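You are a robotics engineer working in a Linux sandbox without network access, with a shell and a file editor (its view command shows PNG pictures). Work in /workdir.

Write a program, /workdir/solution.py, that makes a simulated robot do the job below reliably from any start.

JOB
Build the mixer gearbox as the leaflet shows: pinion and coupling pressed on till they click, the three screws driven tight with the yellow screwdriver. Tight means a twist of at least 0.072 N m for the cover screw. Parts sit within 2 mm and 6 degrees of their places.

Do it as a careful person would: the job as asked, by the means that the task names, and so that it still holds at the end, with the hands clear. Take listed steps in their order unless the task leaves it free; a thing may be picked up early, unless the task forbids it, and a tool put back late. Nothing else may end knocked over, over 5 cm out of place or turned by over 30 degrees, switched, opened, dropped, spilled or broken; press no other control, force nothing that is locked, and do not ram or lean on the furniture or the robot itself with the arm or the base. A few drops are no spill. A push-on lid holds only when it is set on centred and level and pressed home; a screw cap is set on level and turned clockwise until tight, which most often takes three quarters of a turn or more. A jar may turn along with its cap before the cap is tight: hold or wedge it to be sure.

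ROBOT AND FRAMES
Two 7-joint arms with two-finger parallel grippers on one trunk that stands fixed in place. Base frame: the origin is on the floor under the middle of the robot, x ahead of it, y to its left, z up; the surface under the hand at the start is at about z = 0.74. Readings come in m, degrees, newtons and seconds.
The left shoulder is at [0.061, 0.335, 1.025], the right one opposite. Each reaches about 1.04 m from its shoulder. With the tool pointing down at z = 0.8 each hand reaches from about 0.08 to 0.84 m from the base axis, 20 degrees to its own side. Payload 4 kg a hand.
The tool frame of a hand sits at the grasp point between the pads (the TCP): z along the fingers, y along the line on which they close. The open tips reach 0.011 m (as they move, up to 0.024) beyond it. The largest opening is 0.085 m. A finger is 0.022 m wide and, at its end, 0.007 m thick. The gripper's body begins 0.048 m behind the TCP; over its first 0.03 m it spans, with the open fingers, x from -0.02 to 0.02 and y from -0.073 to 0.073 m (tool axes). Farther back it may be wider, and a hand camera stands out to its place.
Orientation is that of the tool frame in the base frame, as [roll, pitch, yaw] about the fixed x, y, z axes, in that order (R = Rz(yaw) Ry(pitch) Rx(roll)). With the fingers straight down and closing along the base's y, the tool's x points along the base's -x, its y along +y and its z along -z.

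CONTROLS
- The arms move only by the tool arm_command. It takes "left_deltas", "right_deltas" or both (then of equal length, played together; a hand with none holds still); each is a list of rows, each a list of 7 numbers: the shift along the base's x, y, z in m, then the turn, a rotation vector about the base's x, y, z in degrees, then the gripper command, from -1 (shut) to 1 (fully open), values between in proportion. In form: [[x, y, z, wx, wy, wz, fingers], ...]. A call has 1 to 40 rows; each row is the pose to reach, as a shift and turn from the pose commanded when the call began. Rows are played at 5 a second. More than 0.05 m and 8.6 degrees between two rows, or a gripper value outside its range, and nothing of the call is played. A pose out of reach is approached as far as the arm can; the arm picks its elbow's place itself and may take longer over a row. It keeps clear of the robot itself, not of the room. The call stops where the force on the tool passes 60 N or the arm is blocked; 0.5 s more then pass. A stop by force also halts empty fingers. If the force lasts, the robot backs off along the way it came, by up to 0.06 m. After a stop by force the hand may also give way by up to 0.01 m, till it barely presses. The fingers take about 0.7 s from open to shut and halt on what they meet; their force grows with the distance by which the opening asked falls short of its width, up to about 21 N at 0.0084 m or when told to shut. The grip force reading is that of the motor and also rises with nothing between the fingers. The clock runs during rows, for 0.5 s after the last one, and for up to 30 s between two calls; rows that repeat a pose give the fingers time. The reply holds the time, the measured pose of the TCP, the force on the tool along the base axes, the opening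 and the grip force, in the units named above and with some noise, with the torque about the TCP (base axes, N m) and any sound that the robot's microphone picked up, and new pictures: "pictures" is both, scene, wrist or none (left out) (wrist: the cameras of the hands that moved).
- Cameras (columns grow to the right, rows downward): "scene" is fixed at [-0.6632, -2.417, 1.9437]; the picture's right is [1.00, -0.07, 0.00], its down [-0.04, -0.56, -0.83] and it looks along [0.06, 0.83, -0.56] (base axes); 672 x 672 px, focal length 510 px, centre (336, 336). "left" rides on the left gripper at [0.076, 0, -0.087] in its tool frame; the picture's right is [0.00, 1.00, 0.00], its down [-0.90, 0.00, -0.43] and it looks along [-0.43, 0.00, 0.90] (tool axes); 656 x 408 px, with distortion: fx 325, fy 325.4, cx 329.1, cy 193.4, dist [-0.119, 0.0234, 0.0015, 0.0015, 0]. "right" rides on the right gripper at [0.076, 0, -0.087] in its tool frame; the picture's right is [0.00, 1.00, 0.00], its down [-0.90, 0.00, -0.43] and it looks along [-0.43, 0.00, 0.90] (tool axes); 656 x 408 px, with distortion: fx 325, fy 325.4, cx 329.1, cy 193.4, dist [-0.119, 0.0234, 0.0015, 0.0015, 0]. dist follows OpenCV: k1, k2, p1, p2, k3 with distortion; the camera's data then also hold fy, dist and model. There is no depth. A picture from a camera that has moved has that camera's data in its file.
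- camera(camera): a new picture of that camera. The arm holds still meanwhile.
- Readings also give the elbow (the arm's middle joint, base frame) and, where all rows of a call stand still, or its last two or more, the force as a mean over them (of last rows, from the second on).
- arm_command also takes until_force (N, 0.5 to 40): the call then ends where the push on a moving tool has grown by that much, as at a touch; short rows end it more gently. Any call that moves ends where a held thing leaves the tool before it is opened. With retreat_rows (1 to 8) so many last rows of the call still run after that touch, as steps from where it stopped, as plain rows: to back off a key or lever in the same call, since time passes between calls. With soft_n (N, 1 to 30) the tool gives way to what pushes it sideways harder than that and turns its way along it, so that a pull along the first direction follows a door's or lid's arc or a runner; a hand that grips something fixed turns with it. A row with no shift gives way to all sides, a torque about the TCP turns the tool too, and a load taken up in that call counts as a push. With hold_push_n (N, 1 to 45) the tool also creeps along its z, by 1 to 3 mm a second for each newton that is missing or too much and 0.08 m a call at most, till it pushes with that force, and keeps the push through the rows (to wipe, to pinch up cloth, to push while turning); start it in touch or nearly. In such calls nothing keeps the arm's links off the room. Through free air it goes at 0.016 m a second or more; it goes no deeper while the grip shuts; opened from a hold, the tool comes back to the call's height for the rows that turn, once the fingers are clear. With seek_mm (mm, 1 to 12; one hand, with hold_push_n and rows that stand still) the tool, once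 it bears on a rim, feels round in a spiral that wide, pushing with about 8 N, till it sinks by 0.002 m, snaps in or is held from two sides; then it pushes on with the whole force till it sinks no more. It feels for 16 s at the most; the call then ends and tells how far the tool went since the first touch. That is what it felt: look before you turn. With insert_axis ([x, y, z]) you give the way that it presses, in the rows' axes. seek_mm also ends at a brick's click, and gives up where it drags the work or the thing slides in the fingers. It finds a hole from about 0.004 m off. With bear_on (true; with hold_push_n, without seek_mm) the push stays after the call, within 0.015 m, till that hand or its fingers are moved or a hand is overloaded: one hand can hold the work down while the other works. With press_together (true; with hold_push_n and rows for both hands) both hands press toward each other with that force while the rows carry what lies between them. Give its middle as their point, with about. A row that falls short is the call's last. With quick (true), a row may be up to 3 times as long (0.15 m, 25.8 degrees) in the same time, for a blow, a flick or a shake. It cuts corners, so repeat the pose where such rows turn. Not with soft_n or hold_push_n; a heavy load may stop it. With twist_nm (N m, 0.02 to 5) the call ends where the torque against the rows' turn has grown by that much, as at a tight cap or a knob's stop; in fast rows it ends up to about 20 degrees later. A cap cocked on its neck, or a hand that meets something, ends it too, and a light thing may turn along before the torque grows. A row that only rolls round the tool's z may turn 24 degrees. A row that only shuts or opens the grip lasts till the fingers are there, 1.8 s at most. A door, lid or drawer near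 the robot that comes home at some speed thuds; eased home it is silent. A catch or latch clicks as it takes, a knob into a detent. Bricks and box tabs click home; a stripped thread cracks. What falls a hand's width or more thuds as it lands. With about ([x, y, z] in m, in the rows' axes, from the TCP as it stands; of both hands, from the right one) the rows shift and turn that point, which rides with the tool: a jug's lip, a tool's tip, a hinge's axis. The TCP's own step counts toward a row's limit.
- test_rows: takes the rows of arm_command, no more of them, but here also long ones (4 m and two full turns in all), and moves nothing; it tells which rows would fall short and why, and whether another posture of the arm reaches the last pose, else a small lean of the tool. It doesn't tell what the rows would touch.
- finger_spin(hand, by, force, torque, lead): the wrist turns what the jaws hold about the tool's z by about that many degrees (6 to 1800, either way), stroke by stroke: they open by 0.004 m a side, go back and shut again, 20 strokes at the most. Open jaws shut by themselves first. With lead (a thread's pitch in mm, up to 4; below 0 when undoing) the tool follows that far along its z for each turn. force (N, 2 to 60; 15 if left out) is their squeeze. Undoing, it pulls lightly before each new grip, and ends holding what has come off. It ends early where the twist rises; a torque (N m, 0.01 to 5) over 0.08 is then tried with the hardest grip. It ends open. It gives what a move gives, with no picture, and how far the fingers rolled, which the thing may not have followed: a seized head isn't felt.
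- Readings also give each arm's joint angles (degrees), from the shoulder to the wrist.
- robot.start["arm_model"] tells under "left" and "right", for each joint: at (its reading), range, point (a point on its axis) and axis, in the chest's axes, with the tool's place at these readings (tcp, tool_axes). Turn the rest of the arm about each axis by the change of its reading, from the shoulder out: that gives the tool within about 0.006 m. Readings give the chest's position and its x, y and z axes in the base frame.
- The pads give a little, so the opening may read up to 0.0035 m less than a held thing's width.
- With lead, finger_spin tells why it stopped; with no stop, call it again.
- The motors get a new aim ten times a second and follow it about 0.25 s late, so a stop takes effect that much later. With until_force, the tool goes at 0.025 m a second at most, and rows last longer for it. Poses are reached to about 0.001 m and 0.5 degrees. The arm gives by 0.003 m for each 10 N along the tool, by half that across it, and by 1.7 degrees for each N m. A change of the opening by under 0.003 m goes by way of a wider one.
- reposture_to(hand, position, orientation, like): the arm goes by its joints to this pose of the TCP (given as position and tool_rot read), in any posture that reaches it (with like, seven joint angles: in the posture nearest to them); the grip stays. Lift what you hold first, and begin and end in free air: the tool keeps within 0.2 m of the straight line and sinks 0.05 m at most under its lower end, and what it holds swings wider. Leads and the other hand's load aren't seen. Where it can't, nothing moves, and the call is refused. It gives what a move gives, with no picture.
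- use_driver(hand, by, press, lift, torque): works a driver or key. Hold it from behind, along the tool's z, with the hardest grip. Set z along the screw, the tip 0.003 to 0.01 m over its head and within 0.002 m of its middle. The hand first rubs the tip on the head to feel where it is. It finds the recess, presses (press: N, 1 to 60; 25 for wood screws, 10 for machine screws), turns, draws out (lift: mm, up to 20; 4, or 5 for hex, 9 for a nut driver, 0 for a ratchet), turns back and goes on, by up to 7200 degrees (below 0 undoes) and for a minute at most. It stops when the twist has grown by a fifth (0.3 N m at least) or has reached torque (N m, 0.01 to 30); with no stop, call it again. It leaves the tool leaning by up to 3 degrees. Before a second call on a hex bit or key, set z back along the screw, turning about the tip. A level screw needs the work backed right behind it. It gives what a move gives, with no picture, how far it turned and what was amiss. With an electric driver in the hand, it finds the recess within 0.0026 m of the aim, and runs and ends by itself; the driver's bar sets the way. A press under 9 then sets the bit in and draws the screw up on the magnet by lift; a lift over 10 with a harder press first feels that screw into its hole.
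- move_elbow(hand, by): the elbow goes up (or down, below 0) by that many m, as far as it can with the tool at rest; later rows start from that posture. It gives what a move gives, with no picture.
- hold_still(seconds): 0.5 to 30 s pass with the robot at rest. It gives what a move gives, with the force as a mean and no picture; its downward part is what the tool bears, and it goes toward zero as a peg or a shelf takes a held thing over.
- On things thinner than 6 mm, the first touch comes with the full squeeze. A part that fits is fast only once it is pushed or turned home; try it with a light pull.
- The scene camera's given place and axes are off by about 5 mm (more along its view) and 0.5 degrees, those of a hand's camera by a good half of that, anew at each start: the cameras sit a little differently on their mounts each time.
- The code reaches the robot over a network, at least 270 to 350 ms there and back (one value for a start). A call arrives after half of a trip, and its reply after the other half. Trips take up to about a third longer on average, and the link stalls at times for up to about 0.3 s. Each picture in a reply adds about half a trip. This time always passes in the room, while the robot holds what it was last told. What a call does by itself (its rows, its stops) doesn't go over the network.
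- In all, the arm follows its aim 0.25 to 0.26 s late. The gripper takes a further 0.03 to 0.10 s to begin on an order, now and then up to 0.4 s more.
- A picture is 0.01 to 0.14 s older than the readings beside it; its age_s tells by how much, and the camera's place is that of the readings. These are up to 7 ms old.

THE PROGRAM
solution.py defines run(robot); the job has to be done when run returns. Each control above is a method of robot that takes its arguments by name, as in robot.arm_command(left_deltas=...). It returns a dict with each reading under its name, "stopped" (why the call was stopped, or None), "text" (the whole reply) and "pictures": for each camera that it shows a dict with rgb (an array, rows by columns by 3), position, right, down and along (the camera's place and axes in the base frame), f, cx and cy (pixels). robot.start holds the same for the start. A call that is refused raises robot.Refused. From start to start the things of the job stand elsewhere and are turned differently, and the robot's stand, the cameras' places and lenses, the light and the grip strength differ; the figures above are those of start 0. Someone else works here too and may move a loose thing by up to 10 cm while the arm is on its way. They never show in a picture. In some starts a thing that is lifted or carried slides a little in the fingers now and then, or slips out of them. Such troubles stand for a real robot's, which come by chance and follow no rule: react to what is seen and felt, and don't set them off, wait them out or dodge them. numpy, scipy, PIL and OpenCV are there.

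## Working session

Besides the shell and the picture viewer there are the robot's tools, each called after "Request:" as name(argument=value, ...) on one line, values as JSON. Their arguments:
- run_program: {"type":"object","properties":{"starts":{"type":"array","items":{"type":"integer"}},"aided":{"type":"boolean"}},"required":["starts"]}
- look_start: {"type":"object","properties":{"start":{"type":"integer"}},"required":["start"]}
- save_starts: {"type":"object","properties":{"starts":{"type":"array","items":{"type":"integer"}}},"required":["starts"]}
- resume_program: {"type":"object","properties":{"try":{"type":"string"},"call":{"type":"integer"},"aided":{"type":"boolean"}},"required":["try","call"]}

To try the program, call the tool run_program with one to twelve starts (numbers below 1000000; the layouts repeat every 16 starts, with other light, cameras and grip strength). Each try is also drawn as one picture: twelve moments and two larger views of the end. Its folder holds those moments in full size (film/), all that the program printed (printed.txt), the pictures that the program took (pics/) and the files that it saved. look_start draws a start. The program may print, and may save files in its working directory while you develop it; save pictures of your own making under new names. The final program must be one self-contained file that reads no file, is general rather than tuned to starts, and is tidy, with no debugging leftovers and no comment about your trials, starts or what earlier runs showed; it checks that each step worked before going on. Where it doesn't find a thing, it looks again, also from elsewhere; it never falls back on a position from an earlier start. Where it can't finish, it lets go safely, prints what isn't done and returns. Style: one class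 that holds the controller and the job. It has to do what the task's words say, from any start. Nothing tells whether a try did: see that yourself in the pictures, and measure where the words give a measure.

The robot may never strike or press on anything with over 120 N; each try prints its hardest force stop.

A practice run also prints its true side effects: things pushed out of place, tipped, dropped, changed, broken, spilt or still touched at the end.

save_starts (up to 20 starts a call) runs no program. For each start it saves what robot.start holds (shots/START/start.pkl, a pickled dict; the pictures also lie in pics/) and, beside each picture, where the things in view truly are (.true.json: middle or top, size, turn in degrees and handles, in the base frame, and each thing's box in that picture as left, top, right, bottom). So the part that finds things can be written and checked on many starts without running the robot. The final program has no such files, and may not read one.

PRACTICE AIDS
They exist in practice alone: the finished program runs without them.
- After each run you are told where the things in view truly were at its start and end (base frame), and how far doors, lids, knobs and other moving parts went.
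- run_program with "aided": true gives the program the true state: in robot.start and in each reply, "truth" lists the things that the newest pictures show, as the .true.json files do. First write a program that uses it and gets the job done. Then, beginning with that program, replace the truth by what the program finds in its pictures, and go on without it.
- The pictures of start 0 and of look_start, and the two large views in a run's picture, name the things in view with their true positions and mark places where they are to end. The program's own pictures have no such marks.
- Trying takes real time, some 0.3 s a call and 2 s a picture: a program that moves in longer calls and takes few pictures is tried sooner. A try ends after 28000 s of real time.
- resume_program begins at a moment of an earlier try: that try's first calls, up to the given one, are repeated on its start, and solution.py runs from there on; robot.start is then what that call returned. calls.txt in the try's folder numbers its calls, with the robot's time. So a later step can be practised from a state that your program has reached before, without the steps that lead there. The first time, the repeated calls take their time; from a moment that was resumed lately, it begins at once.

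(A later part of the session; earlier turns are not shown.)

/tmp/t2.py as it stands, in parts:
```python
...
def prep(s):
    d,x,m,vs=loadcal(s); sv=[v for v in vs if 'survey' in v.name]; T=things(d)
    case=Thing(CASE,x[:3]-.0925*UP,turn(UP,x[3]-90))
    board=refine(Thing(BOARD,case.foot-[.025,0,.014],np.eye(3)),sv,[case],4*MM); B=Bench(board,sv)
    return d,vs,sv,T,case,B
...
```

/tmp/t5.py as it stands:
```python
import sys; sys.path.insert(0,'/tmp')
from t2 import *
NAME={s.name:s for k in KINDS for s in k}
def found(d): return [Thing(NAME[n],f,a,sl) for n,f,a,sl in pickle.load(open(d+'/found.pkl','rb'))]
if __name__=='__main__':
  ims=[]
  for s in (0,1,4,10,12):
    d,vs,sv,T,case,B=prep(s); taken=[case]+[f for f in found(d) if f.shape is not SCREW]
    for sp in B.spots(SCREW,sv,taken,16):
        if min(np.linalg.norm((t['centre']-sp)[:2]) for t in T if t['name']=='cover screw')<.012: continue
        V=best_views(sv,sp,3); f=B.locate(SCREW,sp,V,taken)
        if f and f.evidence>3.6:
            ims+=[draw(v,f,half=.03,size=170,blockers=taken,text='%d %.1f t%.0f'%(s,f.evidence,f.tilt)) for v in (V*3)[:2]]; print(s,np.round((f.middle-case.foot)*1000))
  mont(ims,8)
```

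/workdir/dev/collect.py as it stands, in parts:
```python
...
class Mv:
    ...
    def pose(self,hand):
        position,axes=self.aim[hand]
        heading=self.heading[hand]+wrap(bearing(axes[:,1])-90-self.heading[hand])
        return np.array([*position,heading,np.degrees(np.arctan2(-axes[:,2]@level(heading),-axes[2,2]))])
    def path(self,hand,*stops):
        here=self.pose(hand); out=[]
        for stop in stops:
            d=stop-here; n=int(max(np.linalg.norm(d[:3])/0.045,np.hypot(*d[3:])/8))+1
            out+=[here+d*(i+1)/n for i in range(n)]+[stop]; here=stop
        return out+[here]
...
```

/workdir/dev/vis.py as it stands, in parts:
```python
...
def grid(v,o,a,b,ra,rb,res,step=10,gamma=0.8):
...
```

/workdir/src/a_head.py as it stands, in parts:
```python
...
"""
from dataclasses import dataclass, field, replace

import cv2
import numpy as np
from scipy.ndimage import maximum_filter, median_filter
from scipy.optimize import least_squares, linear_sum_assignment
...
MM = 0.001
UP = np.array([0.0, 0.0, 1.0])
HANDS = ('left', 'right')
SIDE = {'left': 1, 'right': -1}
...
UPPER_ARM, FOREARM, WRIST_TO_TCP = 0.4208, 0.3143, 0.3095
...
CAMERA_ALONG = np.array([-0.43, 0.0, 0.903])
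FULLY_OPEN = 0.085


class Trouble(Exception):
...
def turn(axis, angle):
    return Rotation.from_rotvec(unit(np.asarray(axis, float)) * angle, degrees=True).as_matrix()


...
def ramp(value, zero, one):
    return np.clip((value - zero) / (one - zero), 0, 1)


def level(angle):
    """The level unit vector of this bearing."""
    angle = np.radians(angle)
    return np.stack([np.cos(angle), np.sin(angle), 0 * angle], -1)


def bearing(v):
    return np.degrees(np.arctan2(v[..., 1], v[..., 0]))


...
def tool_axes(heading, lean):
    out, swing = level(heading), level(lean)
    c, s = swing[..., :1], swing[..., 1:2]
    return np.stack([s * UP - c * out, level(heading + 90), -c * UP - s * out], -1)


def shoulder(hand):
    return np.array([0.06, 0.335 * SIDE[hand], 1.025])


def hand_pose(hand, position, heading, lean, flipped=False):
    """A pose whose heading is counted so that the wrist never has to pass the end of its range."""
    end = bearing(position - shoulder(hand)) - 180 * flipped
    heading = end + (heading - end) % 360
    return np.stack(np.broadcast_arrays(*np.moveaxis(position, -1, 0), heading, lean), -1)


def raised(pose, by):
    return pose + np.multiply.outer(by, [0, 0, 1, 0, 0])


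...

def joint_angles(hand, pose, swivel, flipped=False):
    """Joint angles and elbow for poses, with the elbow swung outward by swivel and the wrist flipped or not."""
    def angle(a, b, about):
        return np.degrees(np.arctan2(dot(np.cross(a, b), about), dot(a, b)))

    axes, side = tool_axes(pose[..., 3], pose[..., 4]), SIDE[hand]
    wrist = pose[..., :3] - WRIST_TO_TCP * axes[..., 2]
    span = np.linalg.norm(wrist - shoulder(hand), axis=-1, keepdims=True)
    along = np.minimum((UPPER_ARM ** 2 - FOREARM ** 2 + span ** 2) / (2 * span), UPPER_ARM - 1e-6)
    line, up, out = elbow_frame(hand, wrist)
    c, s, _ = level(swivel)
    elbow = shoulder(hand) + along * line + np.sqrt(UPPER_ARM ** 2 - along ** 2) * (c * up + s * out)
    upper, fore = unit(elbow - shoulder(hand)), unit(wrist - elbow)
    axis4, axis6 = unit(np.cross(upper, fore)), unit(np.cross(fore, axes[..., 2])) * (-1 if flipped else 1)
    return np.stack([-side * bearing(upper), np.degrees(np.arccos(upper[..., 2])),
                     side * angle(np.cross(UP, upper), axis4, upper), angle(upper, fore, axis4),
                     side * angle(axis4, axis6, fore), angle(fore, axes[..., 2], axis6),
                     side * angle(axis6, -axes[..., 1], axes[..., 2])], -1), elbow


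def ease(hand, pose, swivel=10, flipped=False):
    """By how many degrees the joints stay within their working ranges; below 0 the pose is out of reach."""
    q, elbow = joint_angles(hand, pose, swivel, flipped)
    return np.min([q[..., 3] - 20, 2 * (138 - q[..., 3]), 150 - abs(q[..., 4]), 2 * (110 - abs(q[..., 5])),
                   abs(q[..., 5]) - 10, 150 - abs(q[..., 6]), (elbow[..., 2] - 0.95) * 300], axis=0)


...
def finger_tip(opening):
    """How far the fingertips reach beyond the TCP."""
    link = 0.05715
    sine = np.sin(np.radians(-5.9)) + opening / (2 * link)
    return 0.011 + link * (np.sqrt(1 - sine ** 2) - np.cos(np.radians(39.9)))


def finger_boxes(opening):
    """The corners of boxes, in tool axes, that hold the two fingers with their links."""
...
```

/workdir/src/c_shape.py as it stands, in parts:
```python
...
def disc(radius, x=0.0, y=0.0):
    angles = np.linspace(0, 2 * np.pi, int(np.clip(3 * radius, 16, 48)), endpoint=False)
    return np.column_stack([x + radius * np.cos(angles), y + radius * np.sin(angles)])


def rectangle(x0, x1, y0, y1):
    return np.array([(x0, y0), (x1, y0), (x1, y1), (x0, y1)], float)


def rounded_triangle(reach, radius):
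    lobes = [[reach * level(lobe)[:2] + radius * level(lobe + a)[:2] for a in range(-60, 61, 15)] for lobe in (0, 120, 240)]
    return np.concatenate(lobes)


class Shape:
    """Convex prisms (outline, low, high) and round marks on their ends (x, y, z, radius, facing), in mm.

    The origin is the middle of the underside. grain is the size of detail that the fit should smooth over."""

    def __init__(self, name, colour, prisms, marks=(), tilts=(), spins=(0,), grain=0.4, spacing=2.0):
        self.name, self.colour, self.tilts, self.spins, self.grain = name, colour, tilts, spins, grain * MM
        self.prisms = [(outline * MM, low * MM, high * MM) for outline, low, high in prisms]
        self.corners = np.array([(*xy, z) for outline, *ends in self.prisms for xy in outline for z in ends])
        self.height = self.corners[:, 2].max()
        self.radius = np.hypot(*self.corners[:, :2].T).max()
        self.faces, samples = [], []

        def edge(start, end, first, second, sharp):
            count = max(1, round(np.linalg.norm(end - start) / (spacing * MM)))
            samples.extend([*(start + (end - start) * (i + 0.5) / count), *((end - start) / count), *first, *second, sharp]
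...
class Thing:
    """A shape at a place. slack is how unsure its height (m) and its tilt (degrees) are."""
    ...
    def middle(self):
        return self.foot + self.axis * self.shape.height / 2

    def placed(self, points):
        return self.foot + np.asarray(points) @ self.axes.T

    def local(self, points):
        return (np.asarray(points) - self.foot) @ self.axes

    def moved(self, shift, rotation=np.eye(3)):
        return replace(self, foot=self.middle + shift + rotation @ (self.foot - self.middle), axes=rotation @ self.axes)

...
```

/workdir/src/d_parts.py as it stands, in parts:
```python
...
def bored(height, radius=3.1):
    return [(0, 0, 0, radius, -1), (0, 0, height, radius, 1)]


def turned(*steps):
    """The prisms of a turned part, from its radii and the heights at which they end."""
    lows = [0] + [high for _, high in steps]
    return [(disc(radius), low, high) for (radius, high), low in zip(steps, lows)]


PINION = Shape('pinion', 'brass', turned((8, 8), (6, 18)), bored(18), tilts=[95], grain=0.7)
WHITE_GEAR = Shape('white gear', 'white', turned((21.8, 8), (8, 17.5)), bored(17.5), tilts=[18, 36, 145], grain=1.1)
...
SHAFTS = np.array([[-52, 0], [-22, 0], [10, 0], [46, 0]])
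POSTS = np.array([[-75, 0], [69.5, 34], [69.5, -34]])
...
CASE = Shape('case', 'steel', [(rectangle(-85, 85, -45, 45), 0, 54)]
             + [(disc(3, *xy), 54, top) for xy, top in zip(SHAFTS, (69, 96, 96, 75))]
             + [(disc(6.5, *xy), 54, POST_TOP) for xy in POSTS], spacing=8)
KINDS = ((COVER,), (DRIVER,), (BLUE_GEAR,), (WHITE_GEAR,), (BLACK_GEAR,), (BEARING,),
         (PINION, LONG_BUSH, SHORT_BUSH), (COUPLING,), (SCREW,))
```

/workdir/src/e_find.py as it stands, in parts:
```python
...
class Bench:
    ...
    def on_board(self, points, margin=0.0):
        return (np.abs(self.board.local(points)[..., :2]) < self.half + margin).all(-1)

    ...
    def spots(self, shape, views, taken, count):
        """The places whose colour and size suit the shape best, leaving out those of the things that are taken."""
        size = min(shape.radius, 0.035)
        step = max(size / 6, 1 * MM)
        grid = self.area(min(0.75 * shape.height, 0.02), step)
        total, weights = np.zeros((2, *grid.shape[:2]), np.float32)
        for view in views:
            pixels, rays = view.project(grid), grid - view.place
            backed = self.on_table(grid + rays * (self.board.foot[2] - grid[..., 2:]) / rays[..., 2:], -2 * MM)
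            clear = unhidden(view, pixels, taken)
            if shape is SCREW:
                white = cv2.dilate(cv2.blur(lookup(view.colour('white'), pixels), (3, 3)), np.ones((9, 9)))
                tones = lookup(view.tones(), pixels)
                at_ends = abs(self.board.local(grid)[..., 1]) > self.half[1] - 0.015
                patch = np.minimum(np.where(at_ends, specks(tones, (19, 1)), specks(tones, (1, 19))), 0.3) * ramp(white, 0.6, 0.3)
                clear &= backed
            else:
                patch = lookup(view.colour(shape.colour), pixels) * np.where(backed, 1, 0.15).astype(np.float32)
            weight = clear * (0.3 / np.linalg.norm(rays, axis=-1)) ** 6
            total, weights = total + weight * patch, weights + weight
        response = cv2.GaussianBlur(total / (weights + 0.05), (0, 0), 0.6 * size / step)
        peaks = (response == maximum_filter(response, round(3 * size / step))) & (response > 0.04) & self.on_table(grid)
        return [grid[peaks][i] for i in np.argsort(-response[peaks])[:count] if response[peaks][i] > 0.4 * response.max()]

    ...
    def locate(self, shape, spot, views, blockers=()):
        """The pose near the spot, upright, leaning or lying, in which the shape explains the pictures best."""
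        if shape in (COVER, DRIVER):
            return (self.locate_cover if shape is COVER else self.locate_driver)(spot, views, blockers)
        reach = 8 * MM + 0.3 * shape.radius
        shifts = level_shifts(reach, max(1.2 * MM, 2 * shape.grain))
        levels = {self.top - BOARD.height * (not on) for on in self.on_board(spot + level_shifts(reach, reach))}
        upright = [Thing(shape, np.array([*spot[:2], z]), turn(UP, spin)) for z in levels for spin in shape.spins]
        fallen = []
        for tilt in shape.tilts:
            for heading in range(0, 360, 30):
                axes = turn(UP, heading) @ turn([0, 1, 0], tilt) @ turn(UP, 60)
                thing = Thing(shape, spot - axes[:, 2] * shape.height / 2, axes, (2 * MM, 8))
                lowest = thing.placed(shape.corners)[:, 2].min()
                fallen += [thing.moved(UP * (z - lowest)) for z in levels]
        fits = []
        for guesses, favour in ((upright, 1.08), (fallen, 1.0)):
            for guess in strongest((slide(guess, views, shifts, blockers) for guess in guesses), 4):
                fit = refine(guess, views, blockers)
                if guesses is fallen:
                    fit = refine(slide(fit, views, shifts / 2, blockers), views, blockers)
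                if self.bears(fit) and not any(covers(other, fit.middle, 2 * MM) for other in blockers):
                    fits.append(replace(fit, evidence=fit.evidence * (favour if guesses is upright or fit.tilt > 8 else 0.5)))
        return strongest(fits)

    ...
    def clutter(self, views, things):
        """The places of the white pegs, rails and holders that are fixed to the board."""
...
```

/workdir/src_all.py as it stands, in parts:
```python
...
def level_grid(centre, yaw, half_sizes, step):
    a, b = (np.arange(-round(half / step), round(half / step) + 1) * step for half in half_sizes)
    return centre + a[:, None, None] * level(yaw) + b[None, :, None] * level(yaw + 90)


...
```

View /tmp/a.png

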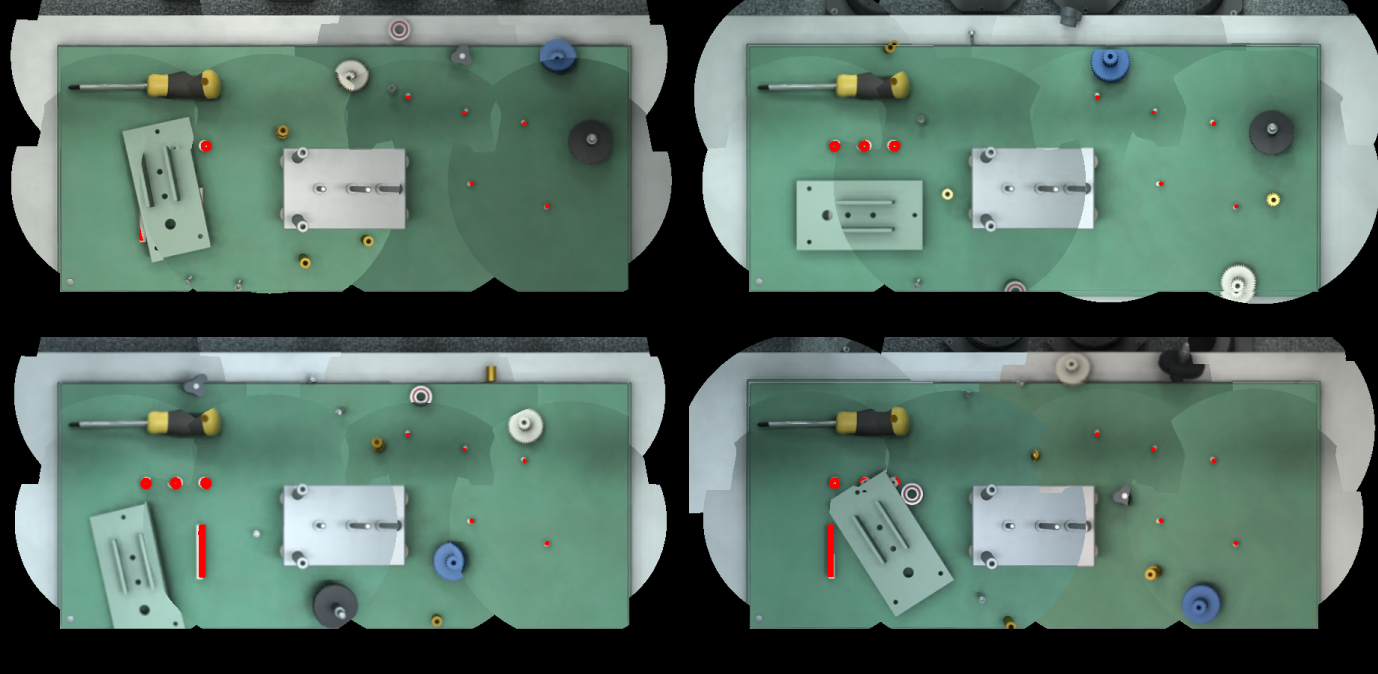

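```bash
cd /workdir; python - <<'E'
s=open('src/c_shape.py').read()
s=s.replace('''    The origin is the middle of the underside. grain is the size of detail that the fit should smooth over."""

    def __init__(self, name, colour, prisms, marks=(), tilts=(), spins=(0,), grain=0.4, spacing=2.0):
        self.name, self.colour, self.tilts, self.spins, self.grain = name, colour, tilts, spins, grain * MM
''','''    The origin is the middle of the underside. holds are the bands of height at which it may be gripped, flats the
    bearings along which the jaws must close unless it is round, tilts the angles at which it may come to rest and
    steady the tilt from which it rights itself. grain is the size of detail that a fit should smooth over."""

    def __init__(self, name, colour, prisms, marks=(), holds=(), flats=(), tilts=(), steady=0, grain=0.4, spacing=2.0):
        self.name, self.colour, self.flats, self.tilts, self.steady = name, colour, flats, tilts, steady
        self.holds, self.grain = np.array(holds) * MM, grain * MM
''')
open('src/c_shape.py','w').write(s)
s=open('src/e_find.py').read()
s=s.replace("        upright = [Thing(shape, np.array([*spot[:2], z]), turn(UP, spin)) for z in levels for spin in shape.spins]",
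"        spins = range(0, 120, 20) if shape.flats else [0]\n        upright = [Thing(shape, np.array([*spot[:2], z]), turn(UP, spin)) for z in levels for spin in spins]")
open('src/e_find.py','w').write(s)
s=open('src/d_parts.py').read()
a=s.index('PINION = '); b=s.index('STUD = ')
s=s[:a]+'''PINION = Shape('pinion', 'brass', turned((8, 8), (6, 18)), bored(18), holds=[(8, 18)], tilts=[95], steady=25, grain=0.7)
WHITE_GEAR = Shape('white gear', 'white', turned((21.8, 8), (8, 17.5)), bored(17.5), holds=[(0, 8), (8, 17.5)],
                   tilts=[18, 36, 145], steady=15, grain=1.1)
BLUE_GEAR = Shape('blue gear', 'blue', turned((6.5, 8.5), (23.8, 16.5), (9, 26.5)), bored(26.5),
                  holds=[(8.5, 16.5), (16.5, 26.5)], tilts=[14, 28, 45, 145], steady=8, grain=1.1)
BLACK_GEAR = Shape('black gear', 'black', turned((8.75, 17.5), (26.8, 25.5), (6, 42.5), (4, 51.5)),
                   holds=[(17.5, 25.5), (25.5, 42.5)], tilts=[18, 36, 52, 130], steady=6, grain=1.1)
LONG_BUSH = Shape('long bush', 'brass', turned((6.15, 18.5)), bored(18.5), holds=[(0, 18.5)], tilts=[90], steady=15)
SHORT_BUSH = Shape('short bush', 'brass', turned((6.15, 9.5)), bored(9.5), holds=[(0, 9.5)], tilts=[90], steady=28)
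BEARING = Shape('bearing', 'red', turned((14, 10)), bored(10, 6) + bored(10, 8.5) + bored(10, 11.3), holds=[(0, 10)],
                tilts=[35, 90], steady=35)
COUPLING = Shape('coupling', 'slate', [(disc(10.75), 0, 10), (rounded_triangle(9.2, 5.8), 10, 20.5)], bored(20.5, 4),
                 holds=[(10, 20.5)], flats=range(0, 360, 60), tilts=[90], steady=22)
SCREW = Shape('screw', 'steel', turned((2.35, 13.5), (4.1, 17.3)), [(0, 0, 17.3, 2.75, 1)], holds=[(13.5, 17.3)],
              tilts=[81], spacing=1.5)
COVER = Shape('cover', 'pale', [(rectangle(-85, 85, -44, 44), 0, 4), (rectangle(-42, 25, 15, 19.5), 4, 15.5),
                                (rectangle(-42, 25, -19.5, -15), 4, 15.5)],
              [(x, y, 4, radius, 1) for x, y, radius in
               ((-75, 0, 2.75), (-22, 0, 3.5), (10, 0, 3.5), (46, 0, 6.5), (69.5, 34, 2.75), (69.5, -34, 2.75))],
              holds=[(4, 15.5)], flats=(90, 270), spacing=4)
DRIVER = Shape('screwdriver', 'brass', turned((2.8, 14.5), (3, 101), (13, 127), (16, 180), (17, 198)), grain=0.8, spacing=3)
'''+s[b:]
s=s.replace('''             + [(disc(3, *xy), 54, top)''','''             + [(disc(10, x, y), 0, 12) for x in (-82, 82) for y in (-35, 35)]
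             + [(disc(3, *xy), 54, top)''')
open('src/d_parts.py','w').write(s)

s=open('src/a_head.py').read()
s=s.replace("from dataclasses import dataclass, field, replace\n","from dataclasses import dataclass, replace\nfrom functools import lru_cache\n").replace("maximum_filter, median_filter","maximum_filter")
s=s.replace('''def ease(hand, pose, swivel=10, flipped=False):
    """By how many degrees the joints stay within their working ranges; below 0 the pose is out of reach."""
    q, elbow = joint_angles(hand, pose, swivel, flipped)
    return np.min([q[..., 3] - 20, 2 * (138 - q[..., 3]), 150 - abs(q[..., 4]), 2 * (110 - abs(q[..., 5])),
                   abs(q[..., 5]) - 10, 150 - abs(q[..., 6]), (elbow[..., 2] - 0.95) * 300], axis=0)
''','''def ease(hand, pose, posture=USUAL):
    """By about how many degrees the joints stay within their working ranges; below 0 the pose is out of reach."""
    q, elbow = joint_angles(hand, pose, *posture)
    wrist = pose[..., :3] - WRIST_TO_TCP * tool_axes(pose[..., 3], pose[..., 4])[..., 2]
    return np.min([2 * (q[..., 1] - 11), q[..., 3] - 20, 2 * (138 - q[..., 3]), 150 - abs(q[..., 4]),
                   2 * (110 - abs(q[..., 5])), abs(q[..., 5]) - 10, 150 - abs(q[..., 6]), 300 * (elbow[..., 2] - 0.97),
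                   500 * (wrist[..., 2] - 0.84), 300 * (np.hypot(wrist[..., 0], wrist[..., 1]) - 0.25)], axis=0)
''')
s=s.replace("FULLY_OPEN = 0.085\n","FULLY_OPEN = 0.085\nUSUAL = (0, False)  # a posture: the elbow's outward swing, and whether the wrist is flipped\n")
s=s.replace("def joint_angles(hand, pose, swivel, flipped=False):","def joint_angles(hand, pose, swivel, flipped):")
open('src/a_head.py','w').write(s)
E
cat > src/f_plan.py <<'E'
# ---------------------------------------------------------------- planning grips

def filled(corners, spacing):
    """Points all through a box with these eight corners: two quadrangles, one above the other."""
    box = corners.reshape(2, 4, 3)[:, [0, 1, 3, 2]].reshape(2, 2, 2, 3)
    for axis in range(3):
        count = int(np.linalg.norm(np.diff(box, axis=axis), axis=-1).max() / spacing) + 2
        box = np.linspace(box.take(0, axis), box.take(1, axis), count, axis=axis)
    return box.reshape(-1, 3)


@lru_cache(maxsize=None)
def hand_underside(lean, opening_mm):
    """The lowest points of the hand, from the TCP, at heading 0."""
    body = [((-40, 40), (-40, 40), (-150, -72)), ((59, 100), (-15, 15), (-130, -69)), ((-56, -33), (-19, 19), (-118, -82)),
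            ((-52, 83), (-53, 53), (-175, -127)), ((-52, 52), (-52, 52), (-370, -150))]
    points = [filled(box, 3 * MM) for box in finger_boxes(opening_mm * MM)]
    points += [filled(np.array([(x, y, z) for x in xs for y, z in rectangle(*ys, *zs)]) * MM, 7 * MM) for xs, ys, zs in body]
    points = np.vstack(points) @ tool_axes(0, lean).T
    points = points[np.argsort(points[:, 2])]
    cells = np.round(points[:, :2] / np.where(points[:, 2:] < 0.04, 1.5 * MM, 6 * MM))
    return points[np.unique(np.column_stack([cells, points[:, 2] < 0.04]), axis=0, return_index=True)[1]]


def tops(thing, points):
    """The height of the thing's top over these points; 0 beside it."""
    start, down, heights = thing.local(points * [1, 1, 0] + 2 * UP), -thing.axes[2], np.zeros(points.shape[:-1])
    for normals, limits in thing.shape.faces:
        slope = normals @ down + 1e-12
        reach = (limits - start @ normals.T) / slope
        enter = np.where(slope < 0, reach, 0).max(-1)
        heights = np.maximum(heights, (2 - enter) * (enter < np.where(slope > 0, reach, 2).min(-1)))
    return heights


class Relief:
    """The heights of all that is on the bench, grown by several margins, for keeping the hand clear of it."""
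    MARGINS = (1, 2, 4, 8)
    HALF = np.array([0.45, 0.7])

    def __init__(self, bench, things, clutter):
        self.bench = bench
        self.grid = level_grid(bench.board.foot, bearing(bench.board.axes[:, 0]), self.HALF, MM)
        behind = bench.board.local(self.grid)[..., 0] - bench.half[0] - 0.02
        leaflet = bench.board.foot[2] + np.minimum(behind * np.tan(np.radians(62)), 0.28)
        heights = np.where(behind > 0, leaflet, 0)
        heights[self.cells(clutter)] = bench.top + 0.0105
        for thing in things:
            rows, columns = self.cells(thing.placed(thing.shape.corners))
            window = np.s_[rows.min():rows.max() + 1, columns.min():columns.max() + 1]
            heights[window] = np.maximum(heights[window], tops(thing, self.grid[window]))
        self.taken = heights > 0
        ground = bench.ground(self.grid) + 1.3 * MM
        self.layers = [cv2.dilate(np.maximum(ground, heights + min(margin, 3) * MM).astype(np.float32),
                                  cv2.getStructuringElement(cv2.MORPH_ELLIPSE, (2 * margin + 1,) * 2)) for margin in self.MARGINS]

    def cells(self, points):
        cells = np.clip(np.round((self.bench.board.local(points)[..., :2] + self.HALF) / MM), 0, 2 * self.HALF / MM - 1)
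        return cells[..., 0].astype(int), cells[..., 1].astype(int)

    def room(self, positions, headings, lean, opening):
        """How many of the margins the hand keeps at each of these places."""
        underside = hand_underside(round(lean), round(opening / MM))
        axes = np.stack([level(headings), level(headings + 90), UP + 0 * positions], 1)
        points = positions[:, None] + underside @ axes
        cells = self.cells(points)
        return sum((points[..., 2] > layer[cells]).all(1) for layer in self.layers)

    def free_spots(self, radius, count):
        """Places on the board with most room round them."""
        free = self.bench.on_board(self.grid) & ~self.taken
        space = np.minimum(cv2.distanceTransform(free.astype(np.uint8), cv2.DIST_L2, 5) * MM, radius + 0.04)
        score = space - 0.05 * np.linalg.norm(self.grid[..., :2] - (0.47, 0), axis=-1)
        spots = []
        for _ in range(count):
            best = np.unravel_index(score.argmax(), score.shape)
            if space[best] > radius + 0.01:
                spots.append(np.array([*self.grid[best][:2], self.bench.top]))
            score[np.linalg.norm(self.grid - self.grid[best], axis=-1) < 0.09] = -1
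        return spots


@dataclass
class Grip:
    """A way to hold a thing. held is the thing in tool axes; pitch is its tilt about the jaws' line as it lies."""
    held: Thing
    width: float
    headings: np.ndarray
    lean: float
    pitch: float
    cost: float


@dataclass
class Reach:
    """A pose of a hand, with the posture and the opening that go with it."""
    hand: str
    pose: np.ndarray
    posture: tuple
    opening: float
    cost: float


@dataclass
class Plan:
    grip: Grip
    take: Reach
    put: Reach
    goal: Thing
    cost: float


def grips(thing):
    """The ways to grip the thing as it stands or lies, the most promising first."""
    shape, found = thing.shape, []
    if shape.flats and thing.tilt < 20:
        choices = [np.array([bearing(thing.axes @ level(flat)) - 90]) for flat in shape.flats]
    elif thing.tilt < 1:
        choices = [np.arange(0.0, 360, 10)]
    else:
        choices = [np.array([bearing(thing.axis) + half]) for half in (0, 180)]
    for headings in choices:
        out, across = level(headings[0]), level(headings[0] + 90)
        squared = thing.moved(0, turn(out, np.degrees(np.arcsin(thing.axis @ across))))
        pitch = np.degrees(np.arctan2(squared.axis @ out, squared.axis[2]))
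        leans = [lean for lean in range(-30, 66, 5) if -35 < lean - pitch < 96 and (thing.tilt > 20 or abs(lean) <= 30)]
        for rank, (low, high) in enumerate(shape.holds):
            extent = shape.corners[np.isclose(shape.corners[:, 2], high)] @ (across @ squared.axes)
            width, tip = np.ptp(extent), finger_tip(np.ptp(extent))
            ledge = np.hypot(*shape.corners[shape.corners[:, 2] <= low + 1e-6, :2].T).max() > width / 2 + 1.5 * MM + 0.004 * (shape is COUPLING)
            band = squared.placed(np.outer(np.linspace(low, high, 12), UP)) + across * (extent.max() + extent.min()) / 2
            pad = np.array([(x, 0, z) for x in (-0.011, 0.011) for z in (tip, tip - 0.038)])
            for lean, side, depth in product(leans, (0, -4, 4, -7.5, 7.5), (-2, 0, 1, 2, 3, 4, 5, 6.5, 8)):
                axes = tool_axes(headings[0], lean)
                position = band.mean(0) - axes @ [side * MM, 0, tip - depth * MM]
                on_pad = (band - position) @ axes
                contact = ramp(np.minimum(0.011 - abs(on_pad[:, 0]), tip - on_pad[:, 2]), 0, 2.5 * MM).mean()
                if contact * (high - low) < 2.5 * MM or ledge and squared.local(position + pad @ axes.T)[:, 2].min() < low + 1.2 * MM:
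                    continue
                cost = (4 * max(0, 1 - contact * max(1, (high - low) / 0.009)) + (abs(lean) + abs(lean - pitch)) / 25
                        + abs(side) / 10 + abs(depth - 4.9) / 20 + rank)
                held = Thing(shape, (squared.foot - position) @ axes, axes.T @ squared.axes)
                found.append(Grip(held, width, headings, lean, pitch, cost))
    return sorted(found, key=lambda grip: grip.cost)


def overhead(pose, ceiling, held=None):
    """The pose, raised if need be until the hand and what it holds are above the ceiling."""
    lean = pose[..., 4].flat[0]
    lowest = hand_underside(round(lean), 0)[:, 2].min()
    if held:
        lowest = min(lowest, (held.placed(held.shape.corners) @ tool_axes(0, lean)[2]).min())
    return raised(pose, np.maximum(0, ceiling - lowest - pose[..., 2]))


class Planner:
    """Chooses hand, grip and poses for taking a thing from where it lies to one of some goals."""
    CROWDING = np.array([np.inf, 3, 1.5, 0.5, 0])
    POSTURES = {USUAL: 0, (0, True): 2, (45, True): 3, (45, False): 3}
    TAKING = {7 * MM: 0, 4.5 * MM: 0.5, 3 * MM: 1.5}
    PUTTING = {3 * MM: 0}

    def __init__(self, relief, ceiling, poses):
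        self.relief, self.ceiling, self.poses = relief, ceiling, poses

    def reaches(self, held, width, foot, headings, lean, gaps):
        """For each hand that can, the best way to hold a thing with its foot at this place; gaps are those of the jaws."""
        positions = foot - tool_axes(headings, lean) @ held.foot
        room = self.relief.room(positions, headings, lean, width)
        positions, headings, room = positions[room > 0], headings[room > 0], room[room > 0]
        if not len(room):
            return {}
        crowding = np.array([self.CROWDING[np.minimum(room, self.relief.room(positions, headings, lean, width + 2 * gap))] + extra
                             for gap, extra in gaps.items()])
        best = {}
        for hand, other in zip(HANDS, HANDS[::-1]):
            poses = hand_pose(hand, positions, headings, lean)
            wrists = positions - WRIST_TO_TCP * tool_axes(headings, lean)[..., 2]
            apart = np.min([np.linalg.norm((points - PARKED[other])[:, :2], axis=1) for points in (positions, wrists)], axis=0)
            effort = abs(poses[:, 3] - self.poses[hand][3]) / 400 + np.linalg.norm(positions - self.poses[hand][:3], axis=1)
            for posture, extra in self.POSTURES.items():
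                if posture != USUAL and (hand in best or len(headings) > 2 and lean <= 30):
                    break
                high = raised(overhead(poses, self.ceiling, held), 0 if posture == USUAL else SWING)
                slack = np.minimum(ease(hand, poses, posture), ease(hand, high, posture))
                costs = np.where((slack > 0) & (apart > 0.27), crowding.min(0) + 2 * ramp(slack, 20, 0) + effort + extra, np.inf)
                if costs.min() < np.inf:
                    i = costs.argmin()
                    best[hand] = Reach(hand, poses[i], posture, width + 2 * list(gaps)[crowding[:, i].argmin()], costs[i])
        return best

    def puts(self, grip, goal, loosely):
        """The ways to bring the gripped thing to the goal; loosely, it may be set down with some tilt left."""
        lean, foot, shape = grip.lean - grip.pitch, goal.foot, goal.shape
        spare = lean - np.clip(lean, -30, 65) if loosely else 0
        if abs(spare) > shape.steady:
            return {}
        if loosely:
            foot = foot - UP * (shape.corners @ (tool_axes(0, lean - spare) @ grip.held.axes)[2]).min()
        headings = np.arange(0.0, 360, 10)
        if shape is COVER:
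            headings = np.array([bearing(goal.axes[:, 0]) - bearing(tool_axes(0, lean) @ grip.held.axes[:, 0])])
        found = self.reaches(grip.held, grip.width, foot, headings, lean - spare, self.PUTTING)
        return {hand: replace(reach, cost=reach.cost + abs(spare) / 6) for hand, reach in found.items()}

    def plan(self, thing, goals, loosely=False):
        best = None
        for grip in grips(thing):
            if best and grip.cost > best.cost - 0.8:
                break
            takes = self.reaches(grip.held, grip.width, thing.foot if len(grip.headings) > 1 else grip.foot, grip.headings, grip.lean, self.TAKING)
            for goal in goals if takes else ():
                for hand, put in self.puts(grip, goal, loosely).items():
                    if hand in takes and (not best or grip.cost + takes[hand].cost + put.cost < best.cost):
                        best = Plan(grip, takes[hand], put, goal, grip.cost + takes[hand].cost + put.cost)
        return best


E
python - <<'E'
s=open('/workdir/src/f_plan.py').read()
s=s.replace("thing.foot if len(grip.headings) > 1 else grip.foot","grip.foot")
s=s.replace('''    """A way to hold a thing. held is the thing in tool axes; pitch is its tilt about the jaws' line as it lies."""
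    held: Thing
''','''    """A way to hold a thing: held is the thing in tool axes, foot its place and pitch its tilt about the jaws' line."""
    held: Thing
    foot: np.ndarray
''').replace("Grip(held, width,","Grip(held, squared.foot, width,")
open('/workdir/src/f_plan.py','w').write(s)
s=open('/workdir/src/a_head.py').read()
s=s.replace("from functools import lru_cache\n","from functools import lru_cache\nfrom itertools import product\n")
s=s.replace("flipped\n\n","flipped\nSWING = 0.06  # extra height for a change of posture, during which the hand may sink\nPARKED = {hand: np.array([0.4, 0.55 * SIDE[hand], 1.0]) for hand in HANDS}\n\n",1)
open('/workdir/src/a_head.py','w').write(s)
s=open('/workdir/src/d_parts.py').read()
s=s.replace("KINDS = (",'''

@dataclass(frozen=True)
class Seat:
    """Where a part goes, in the case's frame (mm): entry is the top of what it slides over, push the force for it."""
    shape: Shape
    xy: tuple
    height: float
    entry: float
    push: float = 8
    clicks: bool = False


GEAR_TRAIN = [Seat(PINION, SHAFTS[0], 56, 69, 25, True), Seat(WHITE_GEAR, SHAFTS[1], 56, 96), Seat(BLUE_GEAR, SHAFTS[2], 56, 96),
              Seat(BLACK_GEAR, SHAFTS[3], 56, 75), Seat(LONG_BUSH, SHAFTS[1], 73.5, 96), Seat(SHORT_BUSH, SHAFTS[2], 82.5, 96),
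              Seat(BEARING, SHAFTS[3], 82, 107.5), Seat(COVER, (0, 0), 92.5, 107.5, 6)]
SCREW_SEATS = [Seat(SCREW, post, 88, 96.5, 3) for post in POSTS]
COUPLING_SEAT = Seat(COUPLING, SHAFTS[3], 98.5, 107.5, 25, True)
KINDS = (''')
open('/workdir/src/d_parts.py','w').write(s)
E
cat > /tmp/t7.py <<'E'
import sys; sys.path.insert(0,'/tmp')
from t5 import *
for s in map(int,sys.argv[1:]):
    d,vs,sv,T,case,B=prep(s); F=found(d); cl=B.clutter(sv,[case]+F); mounted=[]; t0=time.time()
    F=[f for f in F if f.shape is not SCREW]+[Thing(SCREW,np.array(t['centre'])-[0,0,.0087],np.eye(3)) for t in T if t['name']=='cover screw' and t['tilt']<5]+[f for f in F if f.shape is SCREW and f.tilt>60 and s==4 and f.middle[2]<.75]
    poses={h:hand_pose(h,PARKED[h],180,10) for h in HANDS}; out=[]
    def fmt(r): return '%s%d/%d%s'%(r.hand[0],r.pose[3]-bearing(r.pose[:3]-shoulder(r.hand)),r.pose[4],'' if r.posture==USUAL else r.posture)
    for seat in GEAR_TRAIN+SCREW_SEATS+[COUPLING_SEAT]:
        c=[f for f in F if f.shape is seat.shape]
        if not c: out.append('MISSING'); continue
        th=c[0]; F.remove(th)
        goal=Thing(seat.shape,case.placed(np.array([*seat.xy,seat.height])*MM),case.axes); R=Relief(B,[case]+F+mounted,cl); P=Planner(R,B.top+.13,poses); t1=time.time()
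        direct=th.tilt<1 or seat.shape in(COVER,SCREW)
        p=P.plan(th,[goal]) if direct else None; tag=''
        if not p:
            p=P.plan(th,[Thing(seat.shape,q,case.axes) for q in R.free_spots(seat.shape.radius,5)],True); tag='STAGE t%.0f '%th.tilt
        out.append('%s %s'%(seat.shape.name[:3],tag)+('%s>%s w%.0f c%.1f'%(fmt(p.take),fmt(p.put),p.grip.width*1000,p.cost) if p else 'NONE')+(' %.0fs'%(time.time()-t1) if time.time()-t1>3 else ''))
        mounted.append(goal)
    print(s,' | '.join(out),round(time.time()-t0),flush=True)
E
(timeout 550 python /tmp/t7.py 0 1 2 3 4 5 > /tmp/o1 2>&1 & timeout 550 python /tmp/t7.py 6 7 8 9 10 12 > /tmp/o2 2>&1; wait); cat /tmp/o1 /tmp/o2
```

```text
0 pin l219/0>l256/0 w12 c4.4 4s | whi l216/0>l268/0 w44 c3.1 | blu l186/-5>l300/-4 w48 c1.7 3s | bla l180/-10>l302/-10 w54 c2.5 8s | lon r177/10>r148/10 w12 c4.2 22s | sho l205/5>l210/5 w12 c7.5 9s | bea r132/0>r103/0 w28 c3.5 5s | cov r182/0>r59/-2 w39 c1.8 | scr r164/15>r144/15 w8 c3.8 21s | scr r188/0>r156/0 w8 c2.0 4s | scr r179/5>r153/5 w8 c3.2 14s | cou r147/0>r153/0 w25 c1.9 8s 109
1 pin l173/0>l143/0 w12 c3.6 | whi l191/0>l146/0 w44 c3.0 | blu l191/-10>l298/-9 w48 c2.0 | bla l182/0>l121/0 w54 c1.7 | lon l172/0>l206/0 w12 c2.4 8s | sho STAGE t87 r326/-5>r95/65 w12 c14.4 | bea l221/0>l121/0 w28 c3.3 | cov r177/0>r53/0 w39 c1.7 | scr l278/0>l201/0 w8 c1.2 | scr r174/5>r150/5 w8 c2.9 9s | scr r219/0>r147/0 w8 c1.4 | cou l228/5>l212/5 w25 c2.1 7s 43
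2 pin l183/10>l157/10 w12 c5.6 8s | whi STAGE t24 l220/15>l190/-9 w44 c4.7 39s | blu r134/10>r246/10 w48 c2.5 8s | bla l187/20>l194/20 w12 c4.0 36s | lon l191/15>l210/15 w12 c3.9 24s | sho r162/5>r156/4 w12 c4.7 8s | bea r187/0>r189/0 w28 c3.5 3s | cov r111/0>r65/0 w39 c5.1 8s | scr l220/5>l186/5 w8 c2.9 9s | scr r160/5>r171/5 w8 c2.4 6s | scr r220/25>r159/25 w8 c7.9 11s | cou r156/5>r158/4 w25 c2.1 11s 174
3 pin r142/0>r93/0 w12 c4.1 | whi r130/0>r216/0 w44 c3.9 6s | blu l164/20>l127/20 w48 c3.4 14s | bla l197/20>l209/20 w12 c4.0 40s | lon r135/0>r156/0 w12 c2.7 14s | sho l233/10>l177/9 w12 c6.3 14s | bea r132/0>r71/0 w28 c3.4 4s | cov r244/0>r248/0 w39 c1.7 | scr r199/10>r152/10 w8 c4.7 15s | scr r195/0>r164/0 w8 c1.2 | scr r148/0>r163/0 w8 c1.1 | cou r148/10>r151/9 w25 c3.8 24s 143
6 pin r151/5>r205/4 w12 c5.3 7s | whi r166/5>r217/5 w44 c4.3 8s | blu l143/30>l134/30 w48 c4.6 22s | bla r163/20>r163/20 w12 c3.8 24s | lon STAGE t88 r314/-10>r105/65 w12 c9.5 5s | sho l202/30>l215/30 w12 c8.3 10s | bea r143/0>r113/0 w28 c3.4 6s | cov r196/5>r69/3 w39 c3.4 8s | scr r156/-15>r53/-15 w8 c6.8 5s | scr r153/5>r165/5 w8 c2.0 4s | scr r69/0>r164/0 w8 c1.7 | cou r185/0>r163/0 w25 c1.5 3s 109
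7 pin l195/0>l259/0 w12 c3.7 | whi l207/0>l261/0 w44 c2.9 | blu STAGE t13 r116/5>r166/-8 w48 c2.3 11s | bla l185/0>l117/0 w54 c1.7 | lon r157/10>r138/9 w12 c3.6 21s | sho l153/0>l204/0 w12 c4.2 7s | bea l224/0>l117/0 w28 c3.4 5s | cov r250/5>r230/5 w39 c3.0 | scr l125/0>l196/0 w8 c1.4 | scr l223/0>l208/0 w8 c1.2 | scr r158/0>r143/0 w8 c1.2 | cou r183/10>r223/10 w25 c2.9 30s 90
8 pin l204/0>l277/0 w12 c3.9 3s | whi STAGE t21 l234/-5>l192/-25 w44 c5.6 40s | blu l196/0>l132/0 w48 c1.4 | bla STAGE t51 r290/0>r117/51 w54 c4.1 26s | lon r105/0>r144/0 w12 c2.7 10s | sho r169/0>r147/0 w12 c4.4 5s | bea r271/0>r121/0 w28 c5.1 6s | cov r200/0>r56/0 w39 c1.6 | scr l241/0>l215/0 w8 c1.4 | scr r157/0>r155/0 w8 c1.1 | scr l238/0>l228/0 w8 c1.7 | cou l104/5>l225/5 w25 c2.5 7s 106
9 pin r124/0>r201/0 w12 c4.1 3s | whi STAGE t21 l230/0>l192/-21 w44 c4.9 23s | blu r146/5>r235/4 w48 c2.2 5s | bla l200/0>l308/0 w54 c1.8 | lon l181/0>l213/0 w12 c2.4 12s | sho l211/0>l215/0 w12 c4.3 7s | bea l192/0>l128/0 w28 c3.3 5s | cov r162/0>r235/0 w39 c1.6 | scr l227/0>l208/0 w8 c1.3 | scr r142/0>r152/0 w8 c1.1 | scr r151/-15>r149/-15 w8 c6.4 7s | cou r136/0>r138/0 w25 c2.5 18s 90
10 pin l209/0>l148/0 w12 c3.9 | whi r118/0>r76/0 w44 c3.4 | blu l187/-15>l304/-15 w48 c2.4 6s | bla l180/0>l307/0 w54 c1.7 | lon l220/0>l211/0 w12 c2.6 12s | sho r142/0>r138/0 w12 c4.4 8s | bea l281/0>l267/0 w28 c3.4 4s | cov r256/5>r228/0 w39 c2.0 | scr l224/0>l205/0 w8 c1.1 | scr l236/0>l217/0 w8 c1.4 | scr l179/0>l221/0 w8 c1.3 | cou l233/0>l217/0 w25 c1.9 10s 57
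```

```bash
cd /workdir; python -m cProfile -s cumtime /tmp/t7.py 1 2>&1 | grep -v "^$" | head -36 | cut -c1-150; python - <<'E'
import sys; sys.path.insert(0,'/workdir/dev')
from off import *
for l in (0,20,65): print(len(hand_underside(l,20)),(hand_underside(l,20)[:,2]<.04).sum())
E
```

```text
1 pin l173/0>l143/0 w12 c3.6 4s | whi l191/0>l146/0 w44 c3.0 | blu l191/-10>l298/-9 w48 c2.0 4s | bla l182/0>l121/0 w54 c1.7 | lon l172/0>l206/0 w12 c
         8736030 function calls (8718719 primitive calls) in 67.653 seconds
   Ordered by: cumulative time
   ncalls  tottime  percall  cumtime  percall filename:lineno(function)
    544/1    0.016    0.000   67.672   67.672 {built-in method builtins.exec}
        1    0.004    0.004   67.671   67.671 t7.py:1(<module>)
       12    0.035    0.003   57.499    4.792 src_all.py:957(plan)
     2356    0.597    0.000   54.458    0.023 src_all.py:917(reaches)
     4982    3.950    0.001   40.808    0.008 src_all.py:811(room)
      682    0.015    0.000   16.185    0.024 src_all.py:943(puts)
     4983    0.223    0.000   14.678    0.003 {built-in method builtins.sum}
    24910   13.887    0.001   14.345    0.001 src_all.py:817(<genexpr>)
     5150    4.598    0.001   11.855    0.002 src_all.py:807(cells)
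      190    0.445    0.002   10.686    0.056 src_all.py:762(hand_underside)
     5652    0.396    0.000    9.884    0.002 src_all.py:116(ease)
     5652    0.752    0.000    8.568    0.002 src_all.py:96(joint_angles)
      190    0.009    0.000    8.423    0.044 _arraysetops_impl.py:145(unique)
      190    0.412    0.002    8.366    0.044 _arraysetops_impl.py:348(_unique1d)
      380    8.014    0.021    8.014    0.021 {method 'argsort' of 'numpy.ndarray' objects}
       12    0.581    0.048    5.772    0.481 src_all.py:791(__init__)
     8752    5.301    0.001    5.306    0.001 src_all.py:404(local)
    50985    1.599    0.000    5.096    0.000 numeric.py:1556(cross)
       73    0.009    0.000    3.852    0.053 __init__.py:1(<module>)
    31402    0.807    0.000    3.699    0.000 src_all.py:69(tool_axes)
   161550    0.935    0.000    3.431    0.000 numeric.py:1482(moveaxis)
    28260    0.224    0.000    3.385    0.000 src_all.py:98(angle)
    26804    0.081    0.000    3.360    0.000 fromnumeric.py:51(_wrapfunc)
   109948    1.329    0.000    2.998    0.000 src_all.py:55(level)
       12    0.624    0.052    2.958    0.246 src_all.py:864(grips)
    21060    0.111    0.000    2.785    0.000 fromnumeric.py:2241(clip)
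   200185    2.782    0.000    2.782    0.000 {method 'reduce' of 'numpy.ufunc' objects}
    20646    0.041    0.000    2.612    0.000 {method 'clip' of 'numpy.ndarray' objects}
    21060    2.573    0.000    2.574    0.000 _methods.py:98(_clip)
   155509    1.771    0.000    2.096    0.000 shape_base.py:380(stack)
   323242    1.366    0.000    2.065    0.000 numeric.py:1420(normalize_axis_tuple)
    661/1    0.009    0.000    1.903    1.903 <frozen importlib._bootstrap>:1349(_find_and_load)
1279 836
2131 1452
4561 3660
```

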